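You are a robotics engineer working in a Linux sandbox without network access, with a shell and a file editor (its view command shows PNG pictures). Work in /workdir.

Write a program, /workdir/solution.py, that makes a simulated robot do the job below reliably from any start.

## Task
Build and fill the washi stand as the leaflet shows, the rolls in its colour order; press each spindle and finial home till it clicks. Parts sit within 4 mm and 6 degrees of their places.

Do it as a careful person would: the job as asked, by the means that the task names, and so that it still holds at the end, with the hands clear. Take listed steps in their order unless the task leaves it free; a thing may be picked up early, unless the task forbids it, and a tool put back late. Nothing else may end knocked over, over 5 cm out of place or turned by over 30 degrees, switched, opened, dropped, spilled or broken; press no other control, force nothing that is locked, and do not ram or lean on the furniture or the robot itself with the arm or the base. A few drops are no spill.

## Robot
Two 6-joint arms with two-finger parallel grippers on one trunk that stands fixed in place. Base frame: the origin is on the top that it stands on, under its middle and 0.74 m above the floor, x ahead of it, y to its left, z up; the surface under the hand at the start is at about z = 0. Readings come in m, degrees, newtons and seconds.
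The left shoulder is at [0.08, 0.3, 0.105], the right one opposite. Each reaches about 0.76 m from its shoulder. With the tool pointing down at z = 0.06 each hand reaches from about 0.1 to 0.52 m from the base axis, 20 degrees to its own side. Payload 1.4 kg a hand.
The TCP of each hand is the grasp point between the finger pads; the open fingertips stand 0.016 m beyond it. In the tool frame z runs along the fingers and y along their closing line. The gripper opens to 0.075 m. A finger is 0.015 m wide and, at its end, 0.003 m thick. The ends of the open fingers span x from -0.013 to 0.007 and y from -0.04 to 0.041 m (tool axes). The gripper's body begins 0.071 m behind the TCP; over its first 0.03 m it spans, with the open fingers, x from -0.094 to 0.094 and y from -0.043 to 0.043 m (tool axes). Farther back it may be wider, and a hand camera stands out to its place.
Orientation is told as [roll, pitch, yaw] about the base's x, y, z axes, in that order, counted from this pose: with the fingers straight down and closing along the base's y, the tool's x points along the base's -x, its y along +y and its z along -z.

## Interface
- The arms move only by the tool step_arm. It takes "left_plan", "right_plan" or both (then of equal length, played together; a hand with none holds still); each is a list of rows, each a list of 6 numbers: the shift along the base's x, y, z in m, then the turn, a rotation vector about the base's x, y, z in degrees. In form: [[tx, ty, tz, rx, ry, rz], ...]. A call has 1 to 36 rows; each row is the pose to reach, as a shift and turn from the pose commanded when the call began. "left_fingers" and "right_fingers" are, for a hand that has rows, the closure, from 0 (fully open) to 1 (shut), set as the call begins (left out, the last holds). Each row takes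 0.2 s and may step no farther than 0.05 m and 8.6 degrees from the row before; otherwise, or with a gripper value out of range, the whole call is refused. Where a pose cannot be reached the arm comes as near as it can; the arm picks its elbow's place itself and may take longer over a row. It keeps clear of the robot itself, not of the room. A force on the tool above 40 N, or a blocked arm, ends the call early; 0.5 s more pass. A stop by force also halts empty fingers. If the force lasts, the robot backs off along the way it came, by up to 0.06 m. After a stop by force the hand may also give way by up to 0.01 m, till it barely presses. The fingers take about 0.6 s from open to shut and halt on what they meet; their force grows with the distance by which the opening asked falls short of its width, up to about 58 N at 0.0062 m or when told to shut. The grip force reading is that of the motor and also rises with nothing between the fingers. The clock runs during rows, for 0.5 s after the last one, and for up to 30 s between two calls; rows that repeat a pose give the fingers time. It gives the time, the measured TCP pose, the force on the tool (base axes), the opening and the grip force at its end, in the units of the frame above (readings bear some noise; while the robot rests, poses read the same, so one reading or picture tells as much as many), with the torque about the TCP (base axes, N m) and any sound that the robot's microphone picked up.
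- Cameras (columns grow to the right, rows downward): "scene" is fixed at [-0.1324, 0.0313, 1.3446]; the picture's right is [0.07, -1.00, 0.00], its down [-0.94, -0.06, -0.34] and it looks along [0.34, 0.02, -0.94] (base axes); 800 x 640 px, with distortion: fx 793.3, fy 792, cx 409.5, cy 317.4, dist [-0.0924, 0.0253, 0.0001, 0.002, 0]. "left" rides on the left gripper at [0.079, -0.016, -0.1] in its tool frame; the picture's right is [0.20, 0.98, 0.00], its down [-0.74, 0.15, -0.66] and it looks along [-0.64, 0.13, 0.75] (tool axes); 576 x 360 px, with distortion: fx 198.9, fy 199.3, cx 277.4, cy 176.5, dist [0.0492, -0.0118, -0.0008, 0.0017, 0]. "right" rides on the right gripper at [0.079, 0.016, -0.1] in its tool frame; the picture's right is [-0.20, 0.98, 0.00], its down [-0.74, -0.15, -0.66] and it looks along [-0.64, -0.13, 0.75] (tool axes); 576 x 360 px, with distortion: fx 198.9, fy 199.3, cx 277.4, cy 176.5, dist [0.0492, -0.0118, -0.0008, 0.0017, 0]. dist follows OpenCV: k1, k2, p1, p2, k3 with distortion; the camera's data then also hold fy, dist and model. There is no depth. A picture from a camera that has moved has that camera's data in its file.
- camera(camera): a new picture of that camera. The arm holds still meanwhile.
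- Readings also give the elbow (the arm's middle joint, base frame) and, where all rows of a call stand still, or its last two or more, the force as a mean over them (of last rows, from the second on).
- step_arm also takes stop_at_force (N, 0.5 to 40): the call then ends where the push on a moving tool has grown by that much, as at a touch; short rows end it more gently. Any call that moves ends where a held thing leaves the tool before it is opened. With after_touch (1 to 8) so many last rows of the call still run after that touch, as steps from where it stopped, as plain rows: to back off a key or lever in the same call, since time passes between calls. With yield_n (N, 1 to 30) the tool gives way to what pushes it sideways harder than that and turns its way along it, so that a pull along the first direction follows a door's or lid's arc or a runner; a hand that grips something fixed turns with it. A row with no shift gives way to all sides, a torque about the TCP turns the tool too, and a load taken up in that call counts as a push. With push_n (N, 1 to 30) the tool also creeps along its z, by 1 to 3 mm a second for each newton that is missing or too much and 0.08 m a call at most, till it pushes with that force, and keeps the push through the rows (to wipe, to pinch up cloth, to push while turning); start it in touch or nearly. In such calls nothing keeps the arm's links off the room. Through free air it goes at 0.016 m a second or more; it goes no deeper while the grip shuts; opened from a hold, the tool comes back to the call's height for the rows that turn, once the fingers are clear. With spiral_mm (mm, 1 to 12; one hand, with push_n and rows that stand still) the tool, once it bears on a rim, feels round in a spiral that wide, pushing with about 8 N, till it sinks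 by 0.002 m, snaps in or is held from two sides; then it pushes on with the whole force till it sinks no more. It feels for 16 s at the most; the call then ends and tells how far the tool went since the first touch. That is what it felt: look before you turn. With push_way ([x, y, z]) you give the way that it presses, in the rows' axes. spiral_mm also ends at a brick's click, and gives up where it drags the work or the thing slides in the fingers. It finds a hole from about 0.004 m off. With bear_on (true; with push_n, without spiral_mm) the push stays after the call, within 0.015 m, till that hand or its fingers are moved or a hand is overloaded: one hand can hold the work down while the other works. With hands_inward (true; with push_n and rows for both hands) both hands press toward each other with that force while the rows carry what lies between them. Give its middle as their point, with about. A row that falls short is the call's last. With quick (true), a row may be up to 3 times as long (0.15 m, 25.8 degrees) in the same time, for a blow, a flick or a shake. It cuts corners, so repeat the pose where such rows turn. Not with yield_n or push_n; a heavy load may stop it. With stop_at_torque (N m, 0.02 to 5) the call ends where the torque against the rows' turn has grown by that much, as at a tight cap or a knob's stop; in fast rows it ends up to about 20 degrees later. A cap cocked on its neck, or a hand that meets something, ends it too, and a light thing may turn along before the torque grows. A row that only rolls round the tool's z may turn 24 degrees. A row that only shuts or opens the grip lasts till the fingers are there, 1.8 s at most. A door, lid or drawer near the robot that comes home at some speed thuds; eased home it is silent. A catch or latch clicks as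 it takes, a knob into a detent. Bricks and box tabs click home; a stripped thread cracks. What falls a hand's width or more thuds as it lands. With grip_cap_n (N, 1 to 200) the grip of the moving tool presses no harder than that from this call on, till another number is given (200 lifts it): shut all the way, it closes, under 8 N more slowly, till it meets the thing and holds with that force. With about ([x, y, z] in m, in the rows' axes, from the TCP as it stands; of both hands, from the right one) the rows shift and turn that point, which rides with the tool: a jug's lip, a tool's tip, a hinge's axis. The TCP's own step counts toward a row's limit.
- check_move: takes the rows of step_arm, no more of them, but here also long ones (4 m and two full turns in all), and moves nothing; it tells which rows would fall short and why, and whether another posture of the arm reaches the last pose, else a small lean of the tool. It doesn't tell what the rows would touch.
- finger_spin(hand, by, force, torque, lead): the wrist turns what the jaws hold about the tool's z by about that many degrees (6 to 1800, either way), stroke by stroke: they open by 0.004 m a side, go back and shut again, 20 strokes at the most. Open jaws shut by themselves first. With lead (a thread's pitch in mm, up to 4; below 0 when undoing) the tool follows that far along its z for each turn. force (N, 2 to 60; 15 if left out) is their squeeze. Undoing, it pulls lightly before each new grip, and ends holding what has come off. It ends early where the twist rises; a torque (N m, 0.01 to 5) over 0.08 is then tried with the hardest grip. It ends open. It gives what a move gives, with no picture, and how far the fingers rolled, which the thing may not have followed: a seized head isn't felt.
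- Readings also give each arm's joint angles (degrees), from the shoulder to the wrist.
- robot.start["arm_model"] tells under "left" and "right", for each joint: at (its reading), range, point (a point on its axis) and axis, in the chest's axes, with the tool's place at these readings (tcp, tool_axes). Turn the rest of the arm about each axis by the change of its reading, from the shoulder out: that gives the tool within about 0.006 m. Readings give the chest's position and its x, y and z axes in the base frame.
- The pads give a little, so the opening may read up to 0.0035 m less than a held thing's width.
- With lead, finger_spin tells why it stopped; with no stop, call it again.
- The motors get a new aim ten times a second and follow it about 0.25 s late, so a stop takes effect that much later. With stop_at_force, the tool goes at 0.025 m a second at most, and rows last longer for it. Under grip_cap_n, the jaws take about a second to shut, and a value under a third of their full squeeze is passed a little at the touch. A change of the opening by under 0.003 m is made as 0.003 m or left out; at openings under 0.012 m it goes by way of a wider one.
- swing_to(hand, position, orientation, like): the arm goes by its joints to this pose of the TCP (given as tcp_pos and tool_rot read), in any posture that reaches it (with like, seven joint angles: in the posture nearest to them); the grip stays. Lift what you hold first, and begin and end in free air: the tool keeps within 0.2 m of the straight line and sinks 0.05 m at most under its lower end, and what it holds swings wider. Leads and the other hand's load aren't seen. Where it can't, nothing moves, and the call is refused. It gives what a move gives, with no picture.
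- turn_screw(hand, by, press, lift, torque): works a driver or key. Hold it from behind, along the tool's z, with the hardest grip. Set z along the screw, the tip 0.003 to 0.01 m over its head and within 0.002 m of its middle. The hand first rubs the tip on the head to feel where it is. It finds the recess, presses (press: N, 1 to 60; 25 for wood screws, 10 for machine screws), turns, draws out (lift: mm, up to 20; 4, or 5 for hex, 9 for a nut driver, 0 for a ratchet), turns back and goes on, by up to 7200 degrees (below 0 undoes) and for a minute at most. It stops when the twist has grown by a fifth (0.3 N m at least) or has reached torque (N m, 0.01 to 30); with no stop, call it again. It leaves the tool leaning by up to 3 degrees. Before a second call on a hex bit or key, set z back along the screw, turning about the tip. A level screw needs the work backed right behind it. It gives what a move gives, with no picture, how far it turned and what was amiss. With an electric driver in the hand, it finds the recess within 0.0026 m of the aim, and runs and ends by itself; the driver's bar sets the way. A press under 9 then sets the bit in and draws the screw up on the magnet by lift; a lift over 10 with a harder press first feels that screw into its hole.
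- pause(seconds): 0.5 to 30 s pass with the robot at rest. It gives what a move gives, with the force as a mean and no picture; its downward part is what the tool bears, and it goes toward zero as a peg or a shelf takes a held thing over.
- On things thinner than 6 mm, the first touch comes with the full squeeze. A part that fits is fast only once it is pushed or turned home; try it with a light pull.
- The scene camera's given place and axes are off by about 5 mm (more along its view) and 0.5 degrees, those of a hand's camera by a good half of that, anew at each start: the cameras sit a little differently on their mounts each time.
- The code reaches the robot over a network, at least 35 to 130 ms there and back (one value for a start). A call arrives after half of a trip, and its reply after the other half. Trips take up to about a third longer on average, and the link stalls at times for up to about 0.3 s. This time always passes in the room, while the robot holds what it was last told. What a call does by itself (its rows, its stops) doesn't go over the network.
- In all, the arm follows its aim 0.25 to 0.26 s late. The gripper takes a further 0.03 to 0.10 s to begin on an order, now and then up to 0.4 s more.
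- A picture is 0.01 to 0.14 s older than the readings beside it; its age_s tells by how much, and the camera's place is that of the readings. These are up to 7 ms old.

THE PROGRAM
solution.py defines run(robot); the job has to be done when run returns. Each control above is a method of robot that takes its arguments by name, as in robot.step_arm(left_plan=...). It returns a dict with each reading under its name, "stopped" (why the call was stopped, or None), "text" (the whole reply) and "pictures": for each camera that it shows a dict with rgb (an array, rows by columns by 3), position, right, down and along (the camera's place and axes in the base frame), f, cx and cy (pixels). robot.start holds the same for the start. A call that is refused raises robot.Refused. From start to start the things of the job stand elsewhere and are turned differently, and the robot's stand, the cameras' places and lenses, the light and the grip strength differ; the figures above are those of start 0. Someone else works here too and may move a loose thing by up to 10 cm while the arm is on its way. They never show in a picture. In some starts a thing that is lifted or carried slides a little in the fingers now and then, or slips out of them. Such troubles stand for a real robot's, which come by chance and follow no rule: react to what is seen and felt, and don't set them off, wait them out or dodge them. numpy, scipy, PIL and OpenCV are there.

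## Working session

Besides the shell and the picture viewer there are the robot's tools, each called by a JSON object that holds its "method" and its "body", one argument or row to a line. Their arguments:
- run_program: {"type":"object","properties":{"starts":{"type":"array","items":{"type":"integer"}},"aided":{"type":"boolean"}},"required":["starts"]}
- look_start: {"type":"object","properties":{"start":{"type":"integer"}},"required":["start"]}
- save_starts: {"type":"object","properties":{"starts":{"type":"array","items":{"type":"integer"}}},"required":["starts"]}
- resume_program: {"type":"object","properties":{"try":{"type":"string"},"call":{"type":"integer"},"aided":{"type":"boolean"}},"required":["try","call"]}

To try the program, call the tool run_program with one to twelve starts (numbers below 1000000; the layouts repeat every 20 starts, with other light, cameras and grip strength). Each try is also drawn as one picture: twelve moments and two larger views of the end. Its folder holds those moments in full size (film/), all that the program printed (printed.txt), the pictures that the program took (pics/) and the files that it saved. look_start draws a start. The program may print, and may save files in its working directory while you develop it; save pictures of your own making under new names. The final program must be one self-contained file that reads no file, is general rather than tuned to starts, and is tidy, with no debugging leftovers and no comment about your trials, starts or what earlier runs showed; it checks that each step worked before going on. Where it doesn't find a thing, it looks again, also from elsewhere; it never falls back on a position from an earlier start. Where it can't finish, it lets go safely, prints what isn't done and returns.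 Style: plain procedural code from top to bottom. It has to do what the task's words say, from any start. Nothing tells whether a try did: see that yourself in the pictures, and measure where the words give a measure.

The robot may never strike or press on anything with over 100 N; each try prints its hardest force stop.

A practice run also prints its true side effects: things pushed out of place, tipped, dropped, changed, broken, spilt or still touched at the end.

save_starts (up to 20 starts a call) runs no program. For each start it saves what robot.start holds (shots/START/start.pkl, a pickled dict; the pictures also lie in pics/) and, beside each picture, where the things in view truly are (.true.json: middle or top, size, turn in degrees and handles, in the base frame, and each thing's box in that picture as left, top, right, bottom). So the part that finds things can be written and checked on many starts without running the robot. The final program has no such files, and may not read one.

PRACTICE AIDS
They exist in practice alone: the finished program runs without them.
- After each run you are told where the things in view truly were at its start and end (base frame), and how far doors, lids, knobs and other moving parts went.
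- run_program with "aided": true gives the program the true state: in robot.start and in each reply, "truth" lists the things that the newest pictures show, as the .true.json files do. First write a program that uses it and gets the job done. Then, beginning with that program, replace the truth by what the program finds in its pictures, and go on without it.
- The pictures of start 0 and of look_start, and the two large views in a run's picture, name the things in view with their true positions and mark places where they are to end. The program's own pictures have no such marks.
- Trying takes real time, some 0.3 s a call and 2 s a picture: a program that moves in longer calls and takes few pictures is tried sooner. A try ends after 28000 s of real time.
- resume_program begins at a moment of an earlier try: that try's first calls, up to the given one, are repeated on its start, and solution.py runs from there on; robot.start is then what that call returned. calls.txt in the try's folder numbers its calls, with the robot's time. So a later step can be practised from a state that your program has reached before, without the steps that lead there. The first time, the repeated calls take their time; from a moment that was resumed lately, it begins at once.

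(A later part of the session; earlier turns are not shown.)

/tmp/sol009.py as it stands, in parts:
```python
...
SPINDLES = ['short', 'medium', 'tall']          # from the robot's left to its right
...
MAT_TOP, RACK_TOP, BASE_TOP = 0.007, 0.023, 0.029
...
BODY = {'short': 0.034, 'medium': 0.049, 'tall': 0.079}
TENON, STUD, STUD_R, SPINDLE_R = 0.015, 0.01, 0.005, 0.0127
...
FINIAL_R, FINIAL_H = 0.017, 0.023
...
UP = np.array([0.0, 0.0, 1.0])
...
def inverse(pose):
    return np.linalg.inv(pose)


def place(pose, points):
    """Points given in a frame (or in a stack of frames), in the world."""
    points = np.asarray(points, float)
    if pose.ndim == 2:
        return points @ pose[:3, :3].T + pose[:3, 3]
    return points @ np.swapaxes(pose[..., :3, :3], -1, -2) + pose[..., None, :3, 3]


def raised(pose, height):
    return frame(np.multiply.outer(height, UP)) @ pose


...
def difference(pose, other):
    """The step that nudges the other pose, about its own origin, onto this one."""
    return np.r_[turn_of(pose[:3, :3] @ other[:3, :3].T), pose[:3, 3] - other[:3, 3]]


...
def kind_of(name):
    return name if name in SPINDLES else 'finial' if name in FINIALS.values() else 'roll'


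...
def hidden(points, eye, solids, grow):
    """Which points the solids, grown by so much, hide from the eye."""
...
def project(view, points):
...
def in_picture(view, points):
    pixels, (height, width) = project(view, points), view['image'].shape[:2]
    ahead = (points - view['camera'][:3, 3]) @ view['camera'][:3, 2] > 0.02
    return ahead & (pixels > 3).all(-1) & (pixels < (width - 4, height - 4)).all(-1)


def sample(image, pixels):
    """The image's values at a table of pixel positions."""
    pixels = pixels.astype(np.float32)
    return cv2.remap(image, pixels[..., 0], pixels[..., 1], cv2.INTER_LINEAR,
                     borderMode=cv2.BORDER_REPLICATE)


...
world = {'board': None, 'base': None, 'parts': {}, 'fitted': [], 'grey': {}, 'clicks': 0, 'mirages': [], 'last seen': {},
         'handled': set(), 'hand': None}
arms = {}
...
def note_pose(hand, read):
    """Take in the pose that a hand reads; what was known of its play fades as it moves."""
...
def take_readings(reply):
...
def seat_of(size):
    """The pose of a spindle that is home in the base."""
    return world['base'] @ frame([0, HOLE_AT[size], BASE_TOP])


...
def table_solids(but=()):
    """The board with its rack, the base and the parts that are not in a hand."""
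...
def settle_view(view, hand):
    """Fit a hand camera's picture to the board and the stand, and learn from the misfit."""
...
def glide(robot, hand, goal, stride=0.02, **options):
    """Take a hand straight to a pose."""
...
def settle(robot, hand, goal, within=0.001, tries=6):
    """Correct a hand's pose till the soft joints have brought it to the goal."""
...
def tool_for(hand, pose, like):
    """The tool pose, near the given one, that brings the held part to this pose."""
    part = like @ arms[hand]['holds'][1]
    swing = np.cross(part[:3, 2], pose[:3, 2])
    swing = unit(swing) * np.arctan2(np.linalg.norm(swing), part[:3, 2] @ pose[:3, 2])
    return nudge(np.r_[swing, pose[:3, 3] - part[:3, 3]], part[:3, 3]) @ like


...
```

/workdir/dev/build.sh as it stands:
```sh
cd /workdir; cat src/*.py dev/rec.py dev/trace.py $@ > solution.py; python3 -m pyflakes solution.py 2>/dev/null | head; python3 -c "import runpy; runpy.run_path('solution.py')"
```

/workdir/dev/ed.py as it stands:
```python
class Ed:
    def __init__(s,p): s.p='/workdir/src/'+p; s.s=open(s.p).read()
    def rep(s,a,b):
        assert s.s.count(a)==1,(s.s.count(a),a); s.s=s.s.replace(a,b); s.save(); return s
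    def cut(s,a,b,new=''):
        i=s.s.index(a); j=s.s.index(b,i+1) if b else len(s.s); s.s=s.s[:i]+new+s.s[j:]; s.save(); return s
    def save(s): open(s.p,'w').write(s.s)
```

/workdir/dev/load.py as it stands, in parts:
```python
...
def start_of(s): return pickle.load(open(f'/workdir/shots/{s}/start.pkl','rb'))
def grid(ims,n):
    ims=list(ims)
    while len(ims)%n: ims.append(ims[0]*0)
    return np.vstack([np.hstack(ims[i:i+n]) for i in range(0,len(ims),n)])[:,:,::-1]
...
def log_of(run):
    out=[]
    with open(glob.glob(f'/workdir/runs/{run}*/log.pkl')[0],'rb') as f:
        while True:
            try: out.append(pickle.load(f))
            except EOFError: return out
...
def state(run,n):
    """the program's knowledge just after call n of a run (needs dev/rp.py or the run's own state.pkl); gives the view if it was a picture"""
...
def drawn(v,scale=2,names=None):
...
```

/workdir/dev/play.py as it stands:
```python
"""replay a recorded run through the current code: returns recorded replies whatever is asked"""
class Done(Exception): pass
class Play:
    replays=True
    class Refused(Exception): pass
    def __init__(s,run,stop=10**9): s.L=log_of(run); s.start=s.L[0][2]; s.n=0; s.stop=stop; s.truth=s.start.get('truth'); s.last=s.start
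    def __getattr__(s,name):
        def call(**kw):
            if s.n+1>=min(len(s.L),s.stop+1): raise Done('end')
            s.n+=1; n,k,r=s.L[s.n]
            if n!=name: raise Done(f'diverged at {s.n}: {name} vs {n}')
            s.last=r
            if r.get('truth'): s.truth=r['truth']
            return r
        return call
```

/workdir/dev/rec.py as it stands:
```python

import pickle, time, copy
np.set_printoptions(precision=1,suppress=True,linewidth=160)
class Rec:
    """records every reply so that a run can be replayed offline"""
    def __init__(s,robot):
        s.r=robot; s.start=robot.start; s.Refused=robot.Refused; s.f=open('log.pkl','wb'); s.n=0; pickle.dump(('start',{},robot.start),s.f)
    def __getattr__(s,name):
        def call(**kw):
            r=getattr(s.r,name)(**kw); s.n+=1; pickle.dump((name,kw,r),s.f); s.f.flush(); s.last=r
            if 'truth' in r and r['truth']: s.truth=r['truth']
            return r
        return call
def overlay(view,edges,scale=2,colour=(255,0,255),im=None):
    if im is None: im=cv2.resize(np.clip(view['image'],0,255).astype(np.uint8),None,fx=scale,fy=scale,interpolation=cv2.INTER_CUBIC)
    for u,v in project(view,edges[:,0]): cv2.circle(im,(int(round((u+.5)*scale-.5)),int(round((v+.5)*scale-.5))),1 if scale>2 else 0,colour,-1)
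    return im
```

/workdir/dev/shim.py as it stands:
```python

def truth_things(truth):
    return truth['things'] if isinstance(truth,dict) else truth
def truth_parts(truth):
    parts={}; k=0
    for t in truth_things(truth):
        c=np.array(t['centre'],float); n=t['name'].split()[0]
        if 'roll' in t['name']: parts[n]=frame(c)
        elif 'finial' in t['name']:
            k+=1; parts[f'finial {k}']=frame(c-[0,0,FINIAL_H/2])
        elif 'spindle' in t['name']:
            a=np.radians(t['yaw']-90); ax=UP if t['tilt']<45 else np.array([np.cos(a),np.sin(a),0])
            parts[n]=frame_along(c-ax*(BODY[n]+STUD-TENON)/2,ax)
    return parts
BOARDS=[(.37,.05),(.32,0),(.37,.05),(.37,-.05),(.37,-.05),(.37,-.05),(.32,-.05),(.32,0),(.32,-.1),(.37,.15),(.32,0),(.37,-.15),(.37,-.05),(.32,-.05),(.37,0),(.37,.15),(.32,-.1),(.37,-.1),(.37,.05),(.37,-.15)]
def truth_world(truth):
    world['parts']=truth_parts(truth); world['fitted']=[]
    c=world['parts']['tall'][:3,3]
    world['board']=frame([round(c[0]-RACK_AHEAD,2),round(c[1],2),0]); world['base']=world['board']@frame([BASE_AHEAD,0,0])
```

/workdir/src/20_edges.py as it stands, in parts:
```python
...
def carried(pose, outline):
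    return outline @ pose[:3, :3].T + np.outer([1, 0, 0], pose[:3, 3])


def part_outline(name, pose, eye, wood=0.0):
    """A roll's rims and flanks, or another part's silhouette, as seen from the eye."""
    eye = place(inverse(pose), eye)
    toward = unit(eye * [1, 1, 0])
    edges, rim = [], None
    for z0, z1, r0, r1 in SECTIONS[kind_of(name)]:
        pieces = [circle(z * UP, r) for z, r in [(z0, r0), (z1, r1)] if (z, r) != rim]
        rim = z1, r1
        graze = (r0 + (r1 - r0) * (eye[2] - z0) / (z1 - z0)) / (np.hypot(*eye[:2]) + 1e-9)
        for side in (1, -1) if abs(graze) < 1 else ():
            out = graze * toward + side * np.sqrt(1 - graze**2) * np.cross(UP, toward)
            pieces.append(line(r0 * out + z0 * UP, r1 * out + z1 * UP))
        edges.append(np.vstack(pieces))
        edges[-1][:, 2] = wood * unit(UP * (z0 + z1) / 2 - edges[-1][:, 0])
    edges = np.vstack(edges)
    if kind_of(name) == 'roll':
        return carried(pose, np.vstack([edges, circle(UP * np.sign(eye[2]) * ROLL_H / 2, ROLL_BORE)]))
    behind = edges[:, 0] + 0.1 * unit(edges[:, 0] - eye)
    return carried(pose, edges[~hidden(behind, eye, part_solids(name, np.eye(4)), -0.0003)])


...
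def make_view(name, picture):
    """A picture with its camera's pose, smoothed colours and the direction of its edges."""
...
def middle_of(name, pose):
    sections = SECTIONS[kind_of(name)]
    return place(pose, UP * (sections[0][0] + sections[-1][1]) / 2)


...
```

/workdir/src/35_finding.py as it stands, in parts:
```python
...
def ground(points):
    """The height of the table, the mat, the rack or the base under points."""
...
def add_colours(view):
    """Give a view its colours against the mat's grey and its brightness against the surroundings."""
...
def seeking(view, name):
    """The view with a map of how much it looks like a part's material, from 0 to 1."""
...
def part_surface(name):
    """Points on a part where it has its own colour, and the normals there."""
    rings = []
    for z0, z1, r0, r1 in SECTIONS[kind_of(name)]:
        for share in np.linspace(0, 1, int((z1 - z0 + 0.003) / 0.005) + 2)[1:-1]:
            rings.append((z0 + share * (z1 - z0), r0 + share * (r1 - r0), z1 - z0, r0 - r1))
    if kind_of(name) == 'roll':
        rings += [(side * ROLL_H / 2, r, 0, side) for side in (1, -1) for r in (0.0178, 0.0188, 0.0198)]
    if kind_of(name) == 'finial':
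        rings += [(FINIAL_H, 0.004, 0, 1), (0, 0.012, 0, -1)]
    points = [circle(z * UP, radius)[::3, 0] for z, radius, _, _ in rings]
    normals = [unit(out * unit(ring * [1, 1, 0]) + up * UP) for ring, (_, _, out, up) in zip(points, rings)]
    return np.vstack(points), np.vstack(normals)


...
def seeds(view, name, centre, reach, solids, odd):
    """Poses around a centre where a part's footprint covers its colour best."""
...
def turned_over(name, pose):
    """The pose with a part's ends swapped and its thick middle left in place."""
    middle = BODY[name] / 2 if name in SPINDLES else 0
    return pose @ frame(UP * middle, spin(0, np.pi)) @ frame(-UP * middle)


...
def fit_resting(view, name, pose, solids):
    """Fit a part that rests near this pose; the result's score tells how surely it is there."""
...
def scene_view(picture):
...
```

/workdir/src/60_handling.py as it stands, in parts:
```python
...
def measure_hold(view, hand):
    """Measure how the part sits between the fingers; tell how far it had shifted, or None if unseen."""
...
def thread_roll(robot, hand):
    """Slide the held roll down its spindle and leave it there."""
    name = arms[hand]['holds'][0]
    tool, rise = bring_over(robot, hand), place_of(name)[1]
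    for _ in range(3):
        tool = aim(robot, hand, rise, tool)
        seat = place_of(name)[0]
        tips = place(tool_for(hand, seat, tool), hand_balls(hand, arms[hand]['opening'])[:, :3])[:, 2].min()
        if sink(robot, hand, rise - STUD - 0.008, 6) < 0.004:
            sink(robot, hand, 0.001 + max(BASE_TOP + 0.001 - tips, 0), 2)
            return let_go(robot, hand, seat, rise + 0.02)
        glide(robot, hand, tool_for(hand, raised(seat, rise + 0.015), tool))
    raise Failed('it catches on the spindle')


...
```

```bash
cd /workdir; cat > /tmp/e.py <<'E'
exec(open('/workdir/dev/ed.py').read())
Ed('60_handling.py').rep("        glide(robot, hand, tool_for(hand, raised(seat, rise + 0.015), tool))","        settle(robot, hand, tool_for(hand, raised(seat, rise + 0.008), tool), 0.003)")
E
python3 /tmp/e.py; bash dev/build.sh; cp solution.py /tmp/sol009.py
```

```text
(no output)
```

{"method": "run_program", "body": {
  "starts": [0,17]
}}

```text
start 0: the program crashed; ended at 73 s after 35 calls; force stops 0; side effects: none; picture: runs/009_start0/film.png
truly, at the start (base frame, m): pink washi roll middle [0.393, 0.138, 0.015], turned 109.0 degrees; red washi roll middle [0.471, 0.395, 0.013], turned 11.0 degrees; orange washi roll middle [0.357, -0.281, 0.015], turned 11.0 degrees; yellow washi roll middle [0.27, 0.222, 0.015], turned 132.0 degrees; green washi roll middle [0.494, -0.128, 0.015], turned -5.0 degrees; teal washi roll middle [0.398, -0.024, 0.015], turned -98.0 degrees; blue washi roll middle [0.196, 0.231, 0.012], turned -16.0 degrees; purple washi roll middle [0.171, -0.037, 0.008], turned -93.0 degrees; black washi roll middle [0.273, -0.295, 0.013], turned 31.0 degrees; white washi roll middle [0.459, 0.241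, 0.015], turned -8.0 degrees; short beech spindle middle [0.433, -0.133, 0.02], turned -89.0 degrees; walnut finial middle [0.237, 0.409, 0.012], turned -144.0 degrees; medium beech spindle middle [0.375, 0.254, 0.02], turned -164.0 degrees; walnut finial middle [0.109, -0.116, 0.012], turned 28.0 degrees; tall beech spindle middle [0.475, 0.05, 0.06], turned 90.0 degrees; walnut finial middle [0.37, -0.111, 0.019], turned 83.0 degrees
truly, at the end (base frame, m): pink washi roll middle [0.393, 0.138, 0.015], turned 109.0 degrees; red washi roll middle [0.471, 0.395, 0.013], turned 11.0 degrees; orange washi roll middle [0.357, -0.281, 0.015], turned 11.0 degrees; green washi roll middle [0.494, -0.128, 0.015], turned -5.0 degrees; teal washi roll middle [0.398, -0.024, 0.015], turned -98.0 degrees; blue washi roll middle [0.196, 0.231, 0.012], turned -16.0 degrees; purple washi roll middle [0.171, -0.037, 0.008], turned -93.0 degrees; black washi roll middle [0.273, -0.295, 0.013], turned 31.0 degrees; white washi roll middle [0.459, 0.241, 0.015], turned -8.0 degrees; short beech spindle middle [0.184, 0.044, 0.013], turned -59.0 degrees; walnut finial middle [0.237, 0.409, 0.012], turned -144.0 degrees; medium beech spindle middle [0.375, 0.254, 0.02], turned -164.0 degrees; walnut finial middle [0.109, -0.116, 0.012], turned 28.0 degrees; tall beech spindle middle [0.475, 0.05, 0.06], turned 90.0 degrees; walnut finial middle [0.37, -0.111, 0.019], turned 83.0 degrees; marble base middle [0.295, 0.05, 0.018], turned -90.0 degrees
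solution.py:785: RuntimeWarning: Mean of empty slice.
  height = np.mean([place(pose, points)[normals @ pose[2, :3] > 0.4, 2].mean() for pose in poses])
  ret = ret.dtype.type(ret / rcount)
Traceback (most recent call last):
  File "solution.py", line 1808, in run
    try: run0(robot)
         ~~~~^^^^^^^
  File "solution.py", line 1726, in run
    add_part(robot, name)
    ~~~~~~~~^^^^^^^^^^^^^
  File "solution.py", line 1762, in g
    try: r=f(*a,**k)
           ~^^^^^^^^
  File "solution.py", line 1690, in add_part
    hand, rest = take(robot, name)
                 ~~~~^^^^^^^^^^^^^
  File "solution.py", line 1452, in take
    check_on(view, name)
    ~~~~~~~~^^^^^^^^^^^^
  File "solution.py", line 1387, in check_on
    review(view, before, 0.15, name)
    ~~~~~~^^^^^^^^^^^^^^^^^^^^^^^^^^
  File "solution.py", line 898, in review
    spot_parts(view, [twin], middle, 0.03, odd=True)
    ~~~~~~~~~~^^^^^^^^^^^^^^^^^^^^^^^^^^^^^^^^^^^^^^
  File "solution.py", line 1762, in g
    try: r=f(*a,**k)
           ~^^^^^^^^
  File "solution.py", line 866, in spot_parts
    fits = {name: find_part(view, name, centre, reach, odd) for name in names}
                  ~~~~~~~~~^^^^^^^^^^^^^^^^^^^^^^^^^^^^^^^^
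  File "solution.py", line 845, in find_part
    poses = seeds(view, name, centre, reach, solids, odd)
  File "solution.py", line 794, in seeds
    np.add.at(footprint, tuple(cells.T), 1 / len(cells))
                                         ~~^~~~~~~~~~~~
ZeroDivisionError: division by zero

start 17: the program crashed; ended at 131 s after 109 calls; force stops 0; side effects: none; picture: runs/009_start17/film.png
truly, at the start (base frame, m): pink washi roll middle [0.374, -0.235, 0.015], turned 87.0 degrees; red washi roll middle [0.258, 0.237, 0.015], turned -8.0 degrees; orange washi roll middle [0.203, -0.299, 0.013], turned 165.0 degrees; yellow washi roll middle [0.441, 0.254, 0.012], turned -32.0 degrees; green washi roll middle [0.461, -0.313, 0.015], turned -41.0 degrees; teal washi roll middle [0.493, 0.122, 0.015], turned 43.0 degrees; blue washi roll middle [0.205, 0.003, 0.013], turned 24.0 degrees; purple washi roll middle [0.441, -0.468, 0.008], turned -24.0 degrees; black washi roll middle [0.332, -0.363, 0.015], turned 169.0 degrees; white washi roll middle [0.345, 0.124, 0.015], turned -72.0 degrees; short beech spindle middle [0.363, 0.004, 0.02], turned 148.0 degrees; walnut finial middle [0.506, 0.213, 0.019], turned 118.0 degrees; medium beech spindle middle [0.417, -0.152, 0.02], turned -172.0 degrees; walnut finial middle [0.205, -0.389, 0.017], turned -84.0 degrees; tall beech spindle middle [0.475, -0.1, 0.06], turned 90.0 degrees; walnut finial middle [0.498, -0.248, 0.019], turned 168.0 degrees
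truly, at the end (base frame, m): pink washi roll middle [0.374, -0.235, 0.015], turned 87.0 degrees; orange washi roll middle [0.203, -0.299, 0.013], turned 165.0 degrees; yellow washi roll middle [0.441, 0.254, 0.012], turned -32.0 degrees; green washi roll middle [0.461, -0.313, 0.015], turned -41.0 degrees; blue washi roll middle [0.205, 0.003, 0.013], turned 24.0 degrees; purple washi roll middle [0.441, -0.468, 0.008], turned -24.0 degrees; black washi roll middle [0.332, -0.363, 0.015], turned 169.0 degrees; white washi roll middle [0.345, 0.124, 0.015], turned -72.0 degrees; short beech spindle middle [0.278, -0.046, 0.042], turned 147.0 degrees; walnut finial middle [0.506, 0.213, 0.019], turned 118.0 degrees; medium beech spindle middle [0.413, -0.153, 0.02], turned -171.0 degrees; walnut finial middle [0.205, -0.389, 0.017], turned -84.0 degrees; tall beech spindle middle [0.475, -0.1, 0.06], turned 90.0 degrees; walnut finial middle [0.498, -0.248, 0.019], turned 168.0 degrees; tape project board middle [0.37, -0.1, 0.012], turned -90.0 degrees; marble base middle [0.295, -0.1, 0.018], turned -90.0 degrees
[104] short: it does not go in
[104] left hand: there is no place to lay it down
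solution.py:785: RuntimeWarning: Mean of empty slice.
  height = np.mean([place(pose, points)[normals @ pose[2, :3] > 0.4, 2].mean() for pose in poses])
  ret = ret.dtype.type(ret / rcount)
Traceback (most recent call last):
  File "solution.py", line 1808, in run
    try: run0(robot)
         ~~~~^^^^^^^
  File "solution.py", line 1726, in run
    add_part(robot, name)
    ~~~~~~~~^^^^^^^^^^^^^
  File "solution.py", line 1762, in g
    try: r=f(*a,**k)
           ~^^^^^^^^
  File "solution.py", line 1690, in add_part
    hand, rest = take(robot, name)
                 ~~~~^^^^^^^^^^^^^
  File "solution.py", line 1452, in take
    check_on(view, name)
    ~~~~~~~~^^^^^^^^^^^^
  File "solution.py", line 1387, in check_on
    review(view, before, 0.15, name)
    ~~~~~~^^^^^^^^^^^^^^^^^^^^^^^^^^
  File "solution.py", line 898, in review
    spot_parts(view, [twin], middle, 0.03, odd=True)
    ~~~~~~~~~~^^^^^^^^^^^^^^^^^^^^^^^^^^^^^^^^^^^^^^
  File "solution.py", line 1762, in g
    try: r=f(*a,**k)
           ~^^^^^^^^
  File "solution.py", line 866, in spot_parts
    fits = {name: find_part(view, name, centre, reach, odd) for name in names}
                  ~~~~~~~~~^^^^^^^^^^^^^^^^^^^^^^^^^^^^^^^^
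  File "solution.py", line 845, in find_part
    poses = seeds(view, name, centre, reach, solids, odd)
  File "solution.py", line 794, in seeds
    np.add.at(footprint, tuple(cells.T), 1 / len(cells))
                                         ~~^~~~~~~~~~~~
ZeroDivisionError: division by zero
```

```bash
cd /workdir; cut -c1-170 runs/009_start0/trace.txt; cut -c1-170 runs/009_start17/trace.txt | tail -n +8; python3 - <<'E'
from PIL import Image
a=Image.open('/workdir/runs/009_start17/film.png'); print(a.size)
E
ls runs/009_start17/film
```

```text
[0]    spot scene  14 missing ['red', 'finial 3']
[3]    spot scene  ['red'] missing ['finial 3']
[5]    look r 545/0.67 2.8d 10.0mm stand 173/0.94 
[7]    look r 592/0.75 0.6d 2.5mm stand 173/0.94 
[9]    look r 618/0.81 0.2d 3.8mm stand 173/0.94 
[11]    look r 101/0.81 0.7d 5.6mm stand 0/0.00 
[11]    spot right  ['finial 3'] missing []
[11]  plan short 0.60 right at [ 419.4 -135.9   19.7] ax [0.88, -0.47, -0.0] lean 100 w25 o41 RELAY
[13]    look r 346/0.84 1.2d 6.3mm stand 0/0.00 
[13]    spot right  ['green', 'short', 'tall', 'finial 1'] missing ['teal']
[13]  plan short 0.60 right at [ 419.3 -135.    20.1] ax [0.88, -0.48, 0.01] lean 100 w25 o41 RELAY
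[15]    look r 251/0.83 0.5d 2.0mm stand 0/0.00 
[15]    refit 43 m0.77 c0.97 [ 0.  -1.   0.4]
[19]   gripped short 0.0241 off [ 1.9 -0.1  1.5]
[22]    look r 418/0.88 0.8d 3.2mm stand 167/0.90 
[22]    hold 69 m0.76/0.78 s0.93 shift 3.8
[22]    spot right  ['purple'] missing []
[26]  plan short 0.85 left at [160.   68.1  12.7] ax [0.87, 0.5, 0.0] lean -55 w25 o41 
[29]    look l 559/0.85 2.8d 8.1mm stand 167/0.90 
[31]    look l 598/0.85 0.3d 2.9mm stand 167/0.90 
[33]    look l 657/0.79 0.2d 1.6mm stand 167/0.90 
[35]    look l 308/0.92 0.5d 2.1mm stand 173/0.87 
[35]    spot left  ['purple'] missing ['short']
[35] cpu {'fit': 12, 'fit_resting': 12, 'spot_parts': 19, 'plan_move': 4, 'add_part': 15} 29
[11]    spot left  ['short', 'white'] missing []
[11]  plan short 0.89 left at [356.    8.1  20. ] ax [0.47, 0.88, -0.01] lean -50 w25 o41 
[13]    look l 449/0.75 0.2d 1.5mm stand 127/0.89 
[13]    refit 25 m0.73 c0.92 [-0.4 -0.3  0.1]
[16]   gripped short 0.024 off [ 0.8 -0.2  0.9]
[19]    look l 593/0.78 0.3d 3.2mm stand 182/0.97 
[19]    hold 32 m0.86/0.78 s0.97 shift 0.8
[26]    look l 563/0.79 0.1d 1.2mm stand 202/0.98 
[26]    hold 32 m0.79/0.82 s0.94 shift 0.2
[30]   lower 7 CAUGHT off [-1.3 -0.8 14.3] aside [0. 0.] F [ 0.4 -0.4 -0.1]
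[32]    look l 527/0.80 0.3d 1.0mm stand 197/0.99 
[32]    hold 32 m0.72/0.87 s0.91 shift 10.2
[35]    look l 611/0.79 0.3d 1.1mm stand 181/0.97 
[35]    hold 29 m0.87/0.89 s0.97 shift 0.7
[41]   lower 7 CAUGHT off [-0.8  0.9 11.9] aside [0. 0.] F [-0.4  0.6  0.1]
[43]    look l 598/0.83 0.1d 0.5mm stand 184/0.97 
[43]    hold 32 m0.92/0.93 s1.00 shift 0.3
[52]   lower 7 CAUGHT off [ 0.6  2.3 12.7] aside [0.7 1.2] F [ 0.1  0.1 -0.5]
[54]    look l 604/0.82 0.3d 1.6mm stand 185/0.97 
[54]    hold 29 m0.90/0.87 s0.93 shift 0.1
[62]   lower 7 CAUGHT off [-1.5 -0.4 12.9] aside [-0.7 -1.2] F [-0.6 -0.1 -1.6]
[64]    look l 590/0.84 0.1d 0.4mm stand 185/0.98 
[64]    hold 29 m0.90/0.90 s0.93 shift 0.1
[69]   lower 7 CAUGHT off [-3.   3.  12.3] aside [-1.2  0.7] F [ 0.5  0.6 -1.8]
[72]    look l 603/0.83 0.1d 0.8mm stand 183/0.98 
[72]    hold 33 m0.93/0.91 s0.97 shift 0.1
[82]   lower 7 CAUGHT off [ 1.1 -0.6 13.4] aside [ 1.2 -0.7] F [-1.   0.4 -0.3]
[84]    look l 595/0.84 0.1d 0.5mm stand 185/0.98 
[84]    hold 33 m0.93/0.93 s0.97 shift 0.0
[92]   lower 7 CAUGHT off [ 1.7  3.2 13.4] aside [1.4 2.4] F [-0.8  0.4 -0.8]
[94]    look l 594/0.84 0.2d 1.3mm stand 185/0.98 
[94]    hold 29 m0.92/0.95 s0.97 shift 0.1
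[102]   lower 7 CAUGHT off [-2.1 -2.2 12.8] aside [-1.4 -2.4] F [-1.2  0.6  0.3]
[104] !! short: it does not go in
[104] !! left hand: there is no place to lay it down
[104]  plan short 0.91 left at [355.7   7.8  20. ] ax [0.47, 0.88, -0.01] lean -45 w25 o41 
[107]    look l 479/0.72 0.3d 1.5mm stand 134/0.74 
[107]    spot left  ['medium'] missing []
[107]  plan short 0.91 left at [355.7   7.8  20. ] ax [0.47, 0.88, -0.01] lean -45 w25 o41 
[109]    look l 335/0.63 0.2d 0.7mm stand 100/0.70 
[109]    refit -0 m-0.01 c0.02 [ 6.2 -3.   0. ]
[109]    spot left  [] missing ['medium']
[109] cpu {'fit': 11, 'fit_resting': 8, 'spot_parts': 14, 'look': 3, 'add_part': 15} 26
(1280, 1000)
00_0s.png
01_12s.png
02_24s.png
03_41s.png
04_51s.png
05_62s.png
06_72s.png
07_83s.png
08_94s.png
09_106s.png
10_118s.png
11_131s.png
```

```bash
cd /workdir; export OMP_NUM_THREADS=1 OPENBLAS_NUM_THREADS=1; (python3 dev/rp.py /tmp/sol009.py 009_start17 104 &  python3 dev/rp.py /tmp/sol009.py 009_start0 34; wait); cat > /tmp/a.py <<'E'
exec(open('/workdir/dev/load.py').read())
ims=[]
for n in (26,32,43,94):
    v=state('009_start17',n)
    im=drawn(v,4); c=project(v,seat_of('short')[:3,3]+0.01*UP)*4
    x,y=int(c[0]),int(c[1]); ims.append(im[y-200:y+200,x-240:x+240])
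    print(n,np.degrees(arms['left']['joints']),v['camera'][:3,3]-seat_of('short')[:3,3],(v['tool']@arms['left']['holds'][1])[:3,2:].T)
cv2.imwrite('/workdir/v/a.png',grid(ims,2))
E
python3 /tmp/a.py
```

```text
end
end
26 [-31.27  26.19 103.23  49.46 -46.77 -88.57] [0.03 0.02 0.18] [[-0.   -0.    1.  ]
 [ 0.29 -0.02  0.05]]
32 [-31.27  26.75 103.29  49.5  -46.7  -88.62] [0.03 0.02 0.17] [[ 0.17  0.27  0.95]
 [ 0.28 -0.02  0.05]]
43 [-36.3   22.39  98.01  55.7  -29.16 -94.24] [ 0.01 -0.01  0.18] [[-0.   -0.01  1.  ]
 [ 0.29 -0.02  0.05]]
94 [-36.23  22.37  98.26  55.6  -29.31 -93.96] [ 0.01 -0.01  0.18] [[-0.   -0.01  1.  ]
 [ 0.29 -0.02  0.05]]
```

View /workdir/v/a.png

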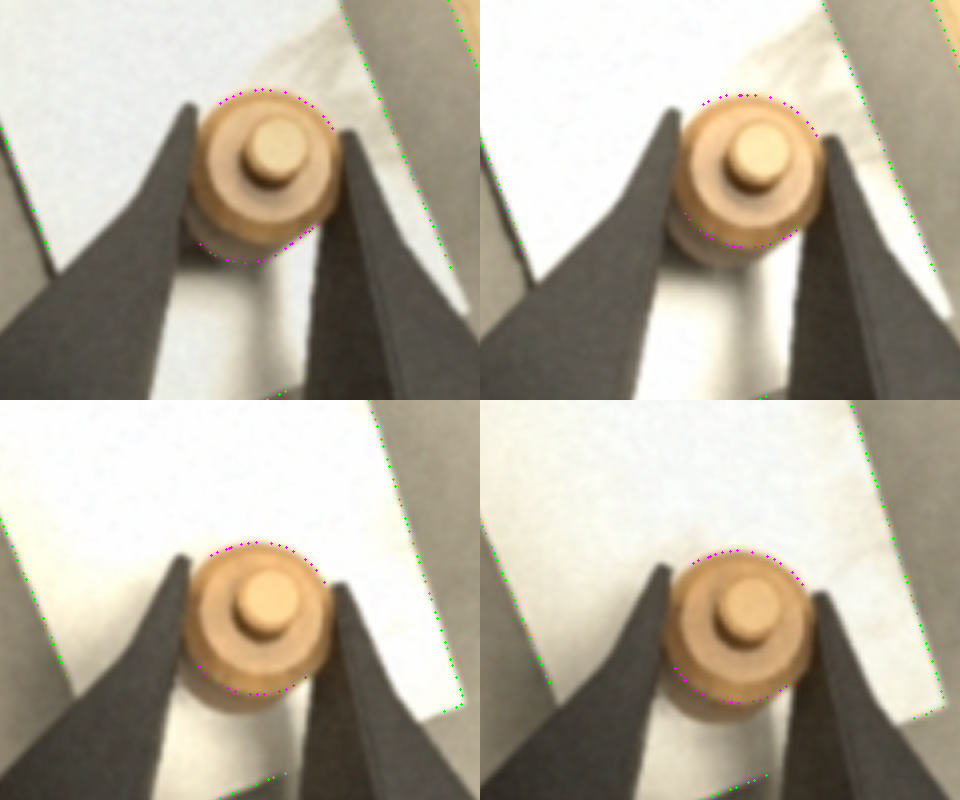

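```bash
cd /workdir; export OMP_NUM_THREADS=1 OPENBLAS_NUM_THREADS=1; cat > /tmp/e.py <<'E'
exec(open('/workdir/dev/ed.py').read())
e=Ed('20_edges.py')
e.rep('''"""A roll's rims and flanks, or another part's silhouette, as seen from the eye."""''','''"""A part's rims and flanks as seen from the eye; of a finial, or as a border of wood, its silhouette."""''')
e.rep("    behind = edges[:, 0] + 0.1","    if name in SPINDLES and not wood:\n        return carried(pose, edges)\n    behind = edges[:, 0] + 0.1")
E
python3 /tmp/e.py; cat > /tmp/a.py <<'E'
exec(open('/workdir/dev/load.py').read())
ims=[]
state('009_start17',19); H0=arms['left']['holds']
for n in (19,26,32,35,43,54,64,72,94):
    v=state('009_start17',n); old=arms['left']['holds'][1]
    out=f'{n} old {np.degrees(difference(old,H0[1])[1]):.1f}'
    for H in (H0[1],old):
        arms['left']['holds']=('short',H); r=measure_hold(v,'left'); N=arms['left']['holds'][1]
        out+=f" | tilt {np.degrees(difference(N,H0[1])[1]):.1f} tip {(place(N,-TENON*UP)-place(H0[1],-TENON*UP))*1000}"
    print(out)
    if n in (26,32,43,94):
        im=drawn(v,4); c=project(v,seat_of('short')[:3,3]+0.01*UP)*4
        x,y=int(c[0]),int(c[1]); ims.append(im[y-150:y+110,x-160:x+160])
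cv2.imwrite('/workdir/v/a.png',grid(ims,4))
E
python3 /tmp/a.py
```

```text
19 old 0.0 | tilt 0.3 tip [ 0.25  0.01 -0.04] | tilt 0.3 tip [ 0.25  0.01 -0.04]
26 old -0.1 | tilt 0.2 tip [ 0.24  0.03 -0.14] | tilt 0.2 tip [ 0.18  0.09 -0.09]
32 old 18.4 | tilt 0.3 tip [ 0.23  0.04 -0.05] | tilt 10.9 tip [5.   0.27 8.14]
35 old 17.3 | tilt 0.1 tip [ 0.09  0.07 -0.01] | tilt 4.9 tip [1.87 0.22 4.11]
43 old 17.0 | tilt 0.0 tip [ 0.01  0.12 -0.06] | tilt 0.1 tip [-0.02  0.26  0.06]
54 old 17.0 | tilt -0.1 tip [ 0.06  0.1  -0.19] | tilt 0.0 tip [ 0.04  0.25 -0.1 ]
64 old 17.1 | tilt -0.2 tip [-0.    0.07 -0.24] | tilt -0.1 tip [ 0.02  0.23 -0.19]
72 old 17.3 | tilt -0.2 tip [-0.    0.07 -0.3 ] | tilt -0.3 tip [-0.1   0.25 -0.18]
94 old 17.1 | tilt -0.3 tip [ 0.04  0.09 -0.37] | tilt -0.3 tip [-0.07  0.31 -0.28]
```

View /workdir/v/a.png

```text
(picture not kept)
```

```bash
cd /workdir; export OMP_NUM_THREADS=1 OPENBLAS_NUM_THREADS=1; git status 2>/dev/null | head -1; grep -n "silhouette" src/20_edges.py; cat > /tmp/e.py <<'E'
exec(open('/workdir/dev/ed.py').read())
e=Ed('35_finding.py')
e.rep("""    if kind_of(name) == 'finial':
        rings += [(FINIAL_H, 0.004, 0, 1), (0, 0.012, 0, -1)]
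""","""    elif kind_of(name) == 'finial':
        rings += [(FINIAL_H, 0.004, 0, 1), (0, 0.012, 0, -1)]
    else:
        rings += [(BODY[name], 0.0075, 0, 1), (0, 0.0105, 0, -1)]
""")
E
python3 /tmp/e.py; cat > /tmp/a.py <<'E'
exec(open('/workdir/dev/load.py').read())
state('009_start0',34)
L=log_of('009_start0'); view=make_view('left',L[35][2]['pictures']['left']); note_pose('left',view['camera']@inverse(arms['left']['given'])); settle_view(view,'left'); add_colours(view)
cv2.imwrite('/workdir/v/a.png',drawn(view,1.5)[:,:,::-1])
c=middle_of('short',world['parts'].pop('short')); print(c)
n='short'; vv=seeking(view,n); solids=table_solids()
poses=seeds(vv,n,c,0.15,solids,False)
poses+=[turned_over(n,p) for p in poses]
for p in poses:
    r=fit_resting(vv,n,p,solids); print(n,middle_of(n,r['pose'])*1000,r['pose'][:3,2],f"score {r['score']:.1f} merit {r['merit']:.2f} col {r['colour']:.2f} n {r['count']}")
cv2.imwrite('/workdir/v/a.png',np.vstack([cv2.imread('/workdir/v/a.png'),cv2.resize(np.dstack([vv['alike']*255]*3).astype(np.uint8),None,fx=1.5,fy=1.5)]))
E
python3 /tmp/a.py
```

```text
31:    """A part's rims and flanks as seen from the eye; of a finial, or as a border of wood, its silhouette."""
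[0.16 0.07 0.01]
short [196.69 -15.55  19.8 ] [-0.01 -1.    0.  ] score -0.0 merit 0.21 col 0.64 n 57
short [118.4  -73.5   12.68] [ 0.04 -1.   -0.  ] score -0.0 merit 0.20 col 0.57 n 33
short [61.79  8.09 12.71] [-0.01  1.    0.  ] score -0.0 merit -0.01 col 0.78 n 42
short [207.35 120.63  19.7 ] [ 0.71 -0.71 -0.  ] score -0.0 merit 0.02 col 0.80 n 94
short [197.32  14.52  19.88] [0.02 1.   0.  ] score -0.0 merit 0.27 col 0.60 n 73
short [197.84  47.06  19.77] [-0.02 -1.   -0.  ] score -0.0 merit 0.28 col 0.78 n 83
short [196.61 -22.15  19.84] [0.01 1.   0.  ] score -0.0 merit 0.18 col 0.63 n 60
short [117.45 -76.48  12.61] [0. 1. 0.] score -0.0 merit 0.14 col 0.55 n 32
short [61.9  12.89 12.71] [ 0. -1. -0.] score -0.0 merit 0.01 col 0.79 n 42
short [211.46 116.88  19.7 ] [-0.71  0.7   0.  ] score -0.0 merit 0.04 col 0.79 n 78
short [197.43  15.94  19.91] [-0.03 -1.   -0.  ] score -0.0 merit 0.26 col 0.56 n 72
short [197.7   37.19  19.81] [0.03 1.   0.  ] score -0.0 merit 0.30 col 0.77 n 82
```

View /workdir/v/a.png

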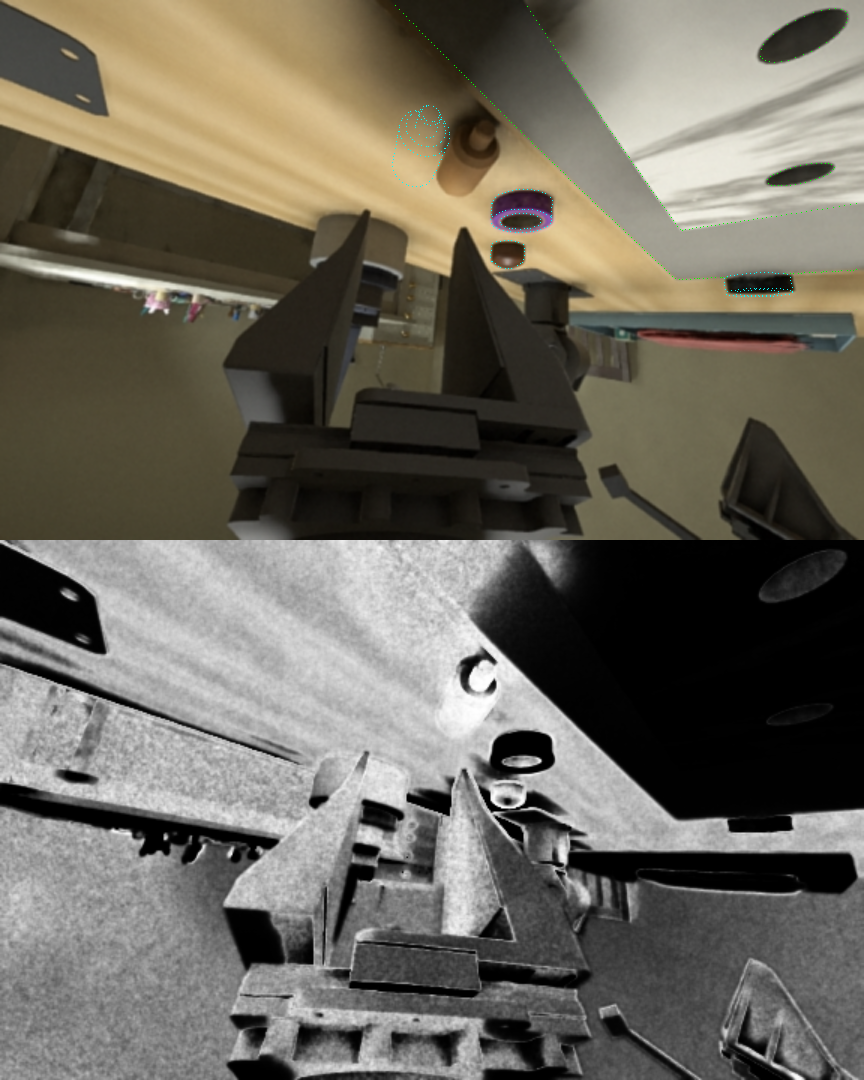

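```bash
cd /workdir; export OMP_NUM_THREADS=1 OPENBLAS_NUM_THREADS=1; cat > /tmp/a.py <<'E'
exec(open('/workdir/dev/load.py').read())
ims=[]
for s in range(20):
    st=start_of(s); arms.clear(); take_readings(st); world.pop('scene camera',None); world['parts']={}
    v=scene_view(st['pictures']['scene'])
    spots=place(world['board'],np.mgrid[-0.3:0.1:30j,-0.5:0.5:60j,0:0:1j].reshape(3,-1).T); spots=spots[(ground(spots)==0)&in_picture(v,spots)&(spots[:,0]>0)]
    spots=spots[~hidden(spots,v['camera'][:3,3],v['blockers']+table_solids(),0.01)]
    c=sample(v['colours'],project(v,spots)[None])[0]
    r=place(world['board'],np.mgrid[0.09:0.12:5j,-0.06:0.06:20j,RACK_TOP:RACK_TOP:1j].reshape(3,-1).T); rc=sample(v['colours'],project(v,r)[None])[0]
    print(s,'table',np.median(c[:,:3],0),np.percentile(c[:,:2],[10,90],axis=0).T.ravel(),'rack',np.median(rc[:,:3],0))
    ims.append(cv2.resize(st['pictures']['scene']['rgb'][60:540,80:720],(240,180),interpolation=cv2.INTER_AREA))
cv2.imwrite('/workdir/v/a.png',grid(ims,5))
E
python3 /tmp/a.py
```

```text
0 table [ 0.1  -0.18  1.07] [ 0.07  0.12 -0.26 -0.14] rack [ 0.21 -0.28  1.07]
1 table [ 0.11 -0.22  1.06] [ 0.07  0.14 -0.27 -0.16] rack [ 0.22 -0.31  1.2 ]
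2 table [ 0.08 -0.15  1.08] [ 0.06  0.11 -0.22 -0.08] rack [ 0.2  -0.28  1.07]
3 table [ 0.09 -0.16  1.05] [ 0.07  0.11 -0.23 -0.13] rack [ 0.21 -0.29  1.09]
4 table [ 0.08 -0.14  1.06] [ 0.03  0.11 -0.21 -0.1 ] rack [ 0.2  -0.26  1.1 ]
5 table [ 0.07 -0.15  1.06] [ 0.02  0.11 -0.21 -0.11] rack [ 0.21 -0.28  1.12]
6 table [ 0.09 -0.17  1.07] [ 0.07  0.11 -0.23 -0.12] rack [ 0.2  -0.27  1.07]
7 table [ 0.1  -0.21  1.1 ] [ 0.08  0.14 -0.27 -0.16] rack [-0.01  0.05  1.08]
8 table [ 0.1  -0.19  1.05] [ 0.08  0.13 -0.26 -0.13] rack [ 0.21 -0.29  1.13]
9 table [ 0.09 -0.22  1.12] [ 0.07  0.12 -0.26 -0.16] rack [ 0.21 -0.31  1.18]
10 table [ 0.08 -0.16  1.06] [ 0.01  0.11 -0.22 -0.1 ] rack [ 0.21 -0.29  1.08]
11 table [ 0.09 -0.18  1.07] [ 0.06  0.11 -0.23 -0.11] rack [ 0.2  -0.28  1.13]
12 table [ 0.09 -0.16  1.06] [ 0.07  0.11 -0.23 -0.12] rack [ 0.2  -0.27  1.09]
13 table [ 0.09 -0.18  1.08] [ 0.06  0.11 -0.24 -0.13] rack [ 0.2  -0.29  1.11]
14 table [ 0.08 -0.16  1.05] [ 0.07  0.11 -0.23 -0.12] rack [ 0.2  -0.28  1.12]
15 table [ 0.09 -0.18  1.09] [ 0.07  0.11 -0.22 -0.14] rack [ 0.21 -0.29  1.19]
16 table [ 0.07 -0.19  1.07] [ 0.02  0.11 -0.23 -0.11] rack [ 0.2  -0.29  1.11]
17 table [-0.01 -0.14  1.04] [-0.08  0.11 -0.21 -0.07] rack [ 0.18 -0.28  1.09]
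18 table [ 0.06 -0.15  1.07] [-0.    0.11 -0.23 -0.08] rack [ 0.2  -0.27  1.1 ]
19 table [ 0.08 -0.19  1.04] [ 0.07  0.1  -0.23 -0.16] rack [ 0.22 -0.31  1.27]
```

View /workdir/v/a.png

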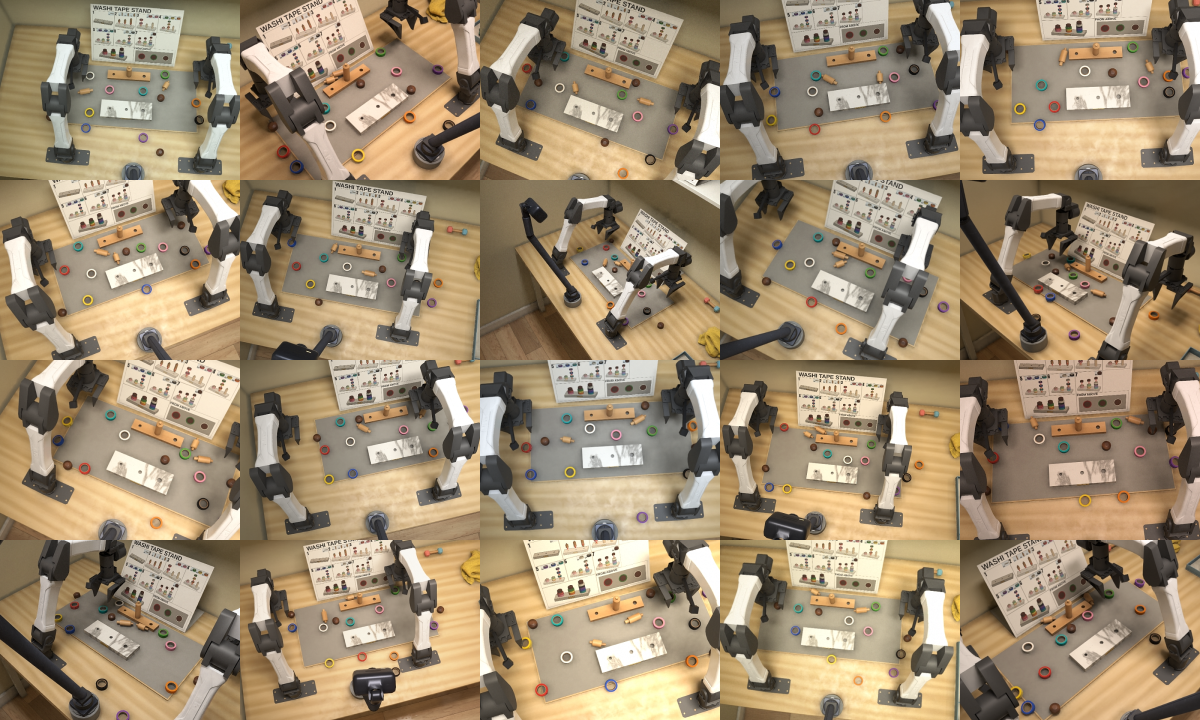

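```bash
cd /workdir; export OMP_NUM_THREADS=1 OPENBLAS_NUM_THREADS=1; cat > /tmp/a.py <<'E'
exec(open('/workdir/dev/load.py').read())
def red(v):
    c=cv2.GaussianBlur(v['colours'],(0,0),1.0); r=c[...,0]+0.5*c[...,1]
    return cv2.resize(cv2.applyColorMap(np.clip((r+0.06)/0.2*255,0,255).astype(np.uint8),cv2.COLORMAP_TURBO)[:,:,::-1],(432,270),interpolation=cv2.INTER_AREA)
ims=[]
state('009_start0',34)
L=log_of('009_start0'); view=make_view('left',L[35][2]['pictures']['left']); note_pose('left',view['camera']@inverse(arms['left']['given'])); settle_view(view,'left'); add_colours(view)
ims.append(red(view))
for r,n in [('009_start0',13),('009_start0',22),('009_start0',3),('009_start17',11),('008_start17',59),('009_start17',3)]:
    ims.append(red(state(r,n)))
for s in (1,14):
    st=start_of(s); arms.clear(); take_readings(st); world.pop('scene camera',None); world['parts']={}; world['fitted']=[]
    ims.append(red(scene_view(st['pictures']['scene'])))
cv2.imwrite('/workdir/v/a.png',grid(ims,3))
E
python3 /tmp/a.py
```

```text
(no output)
```

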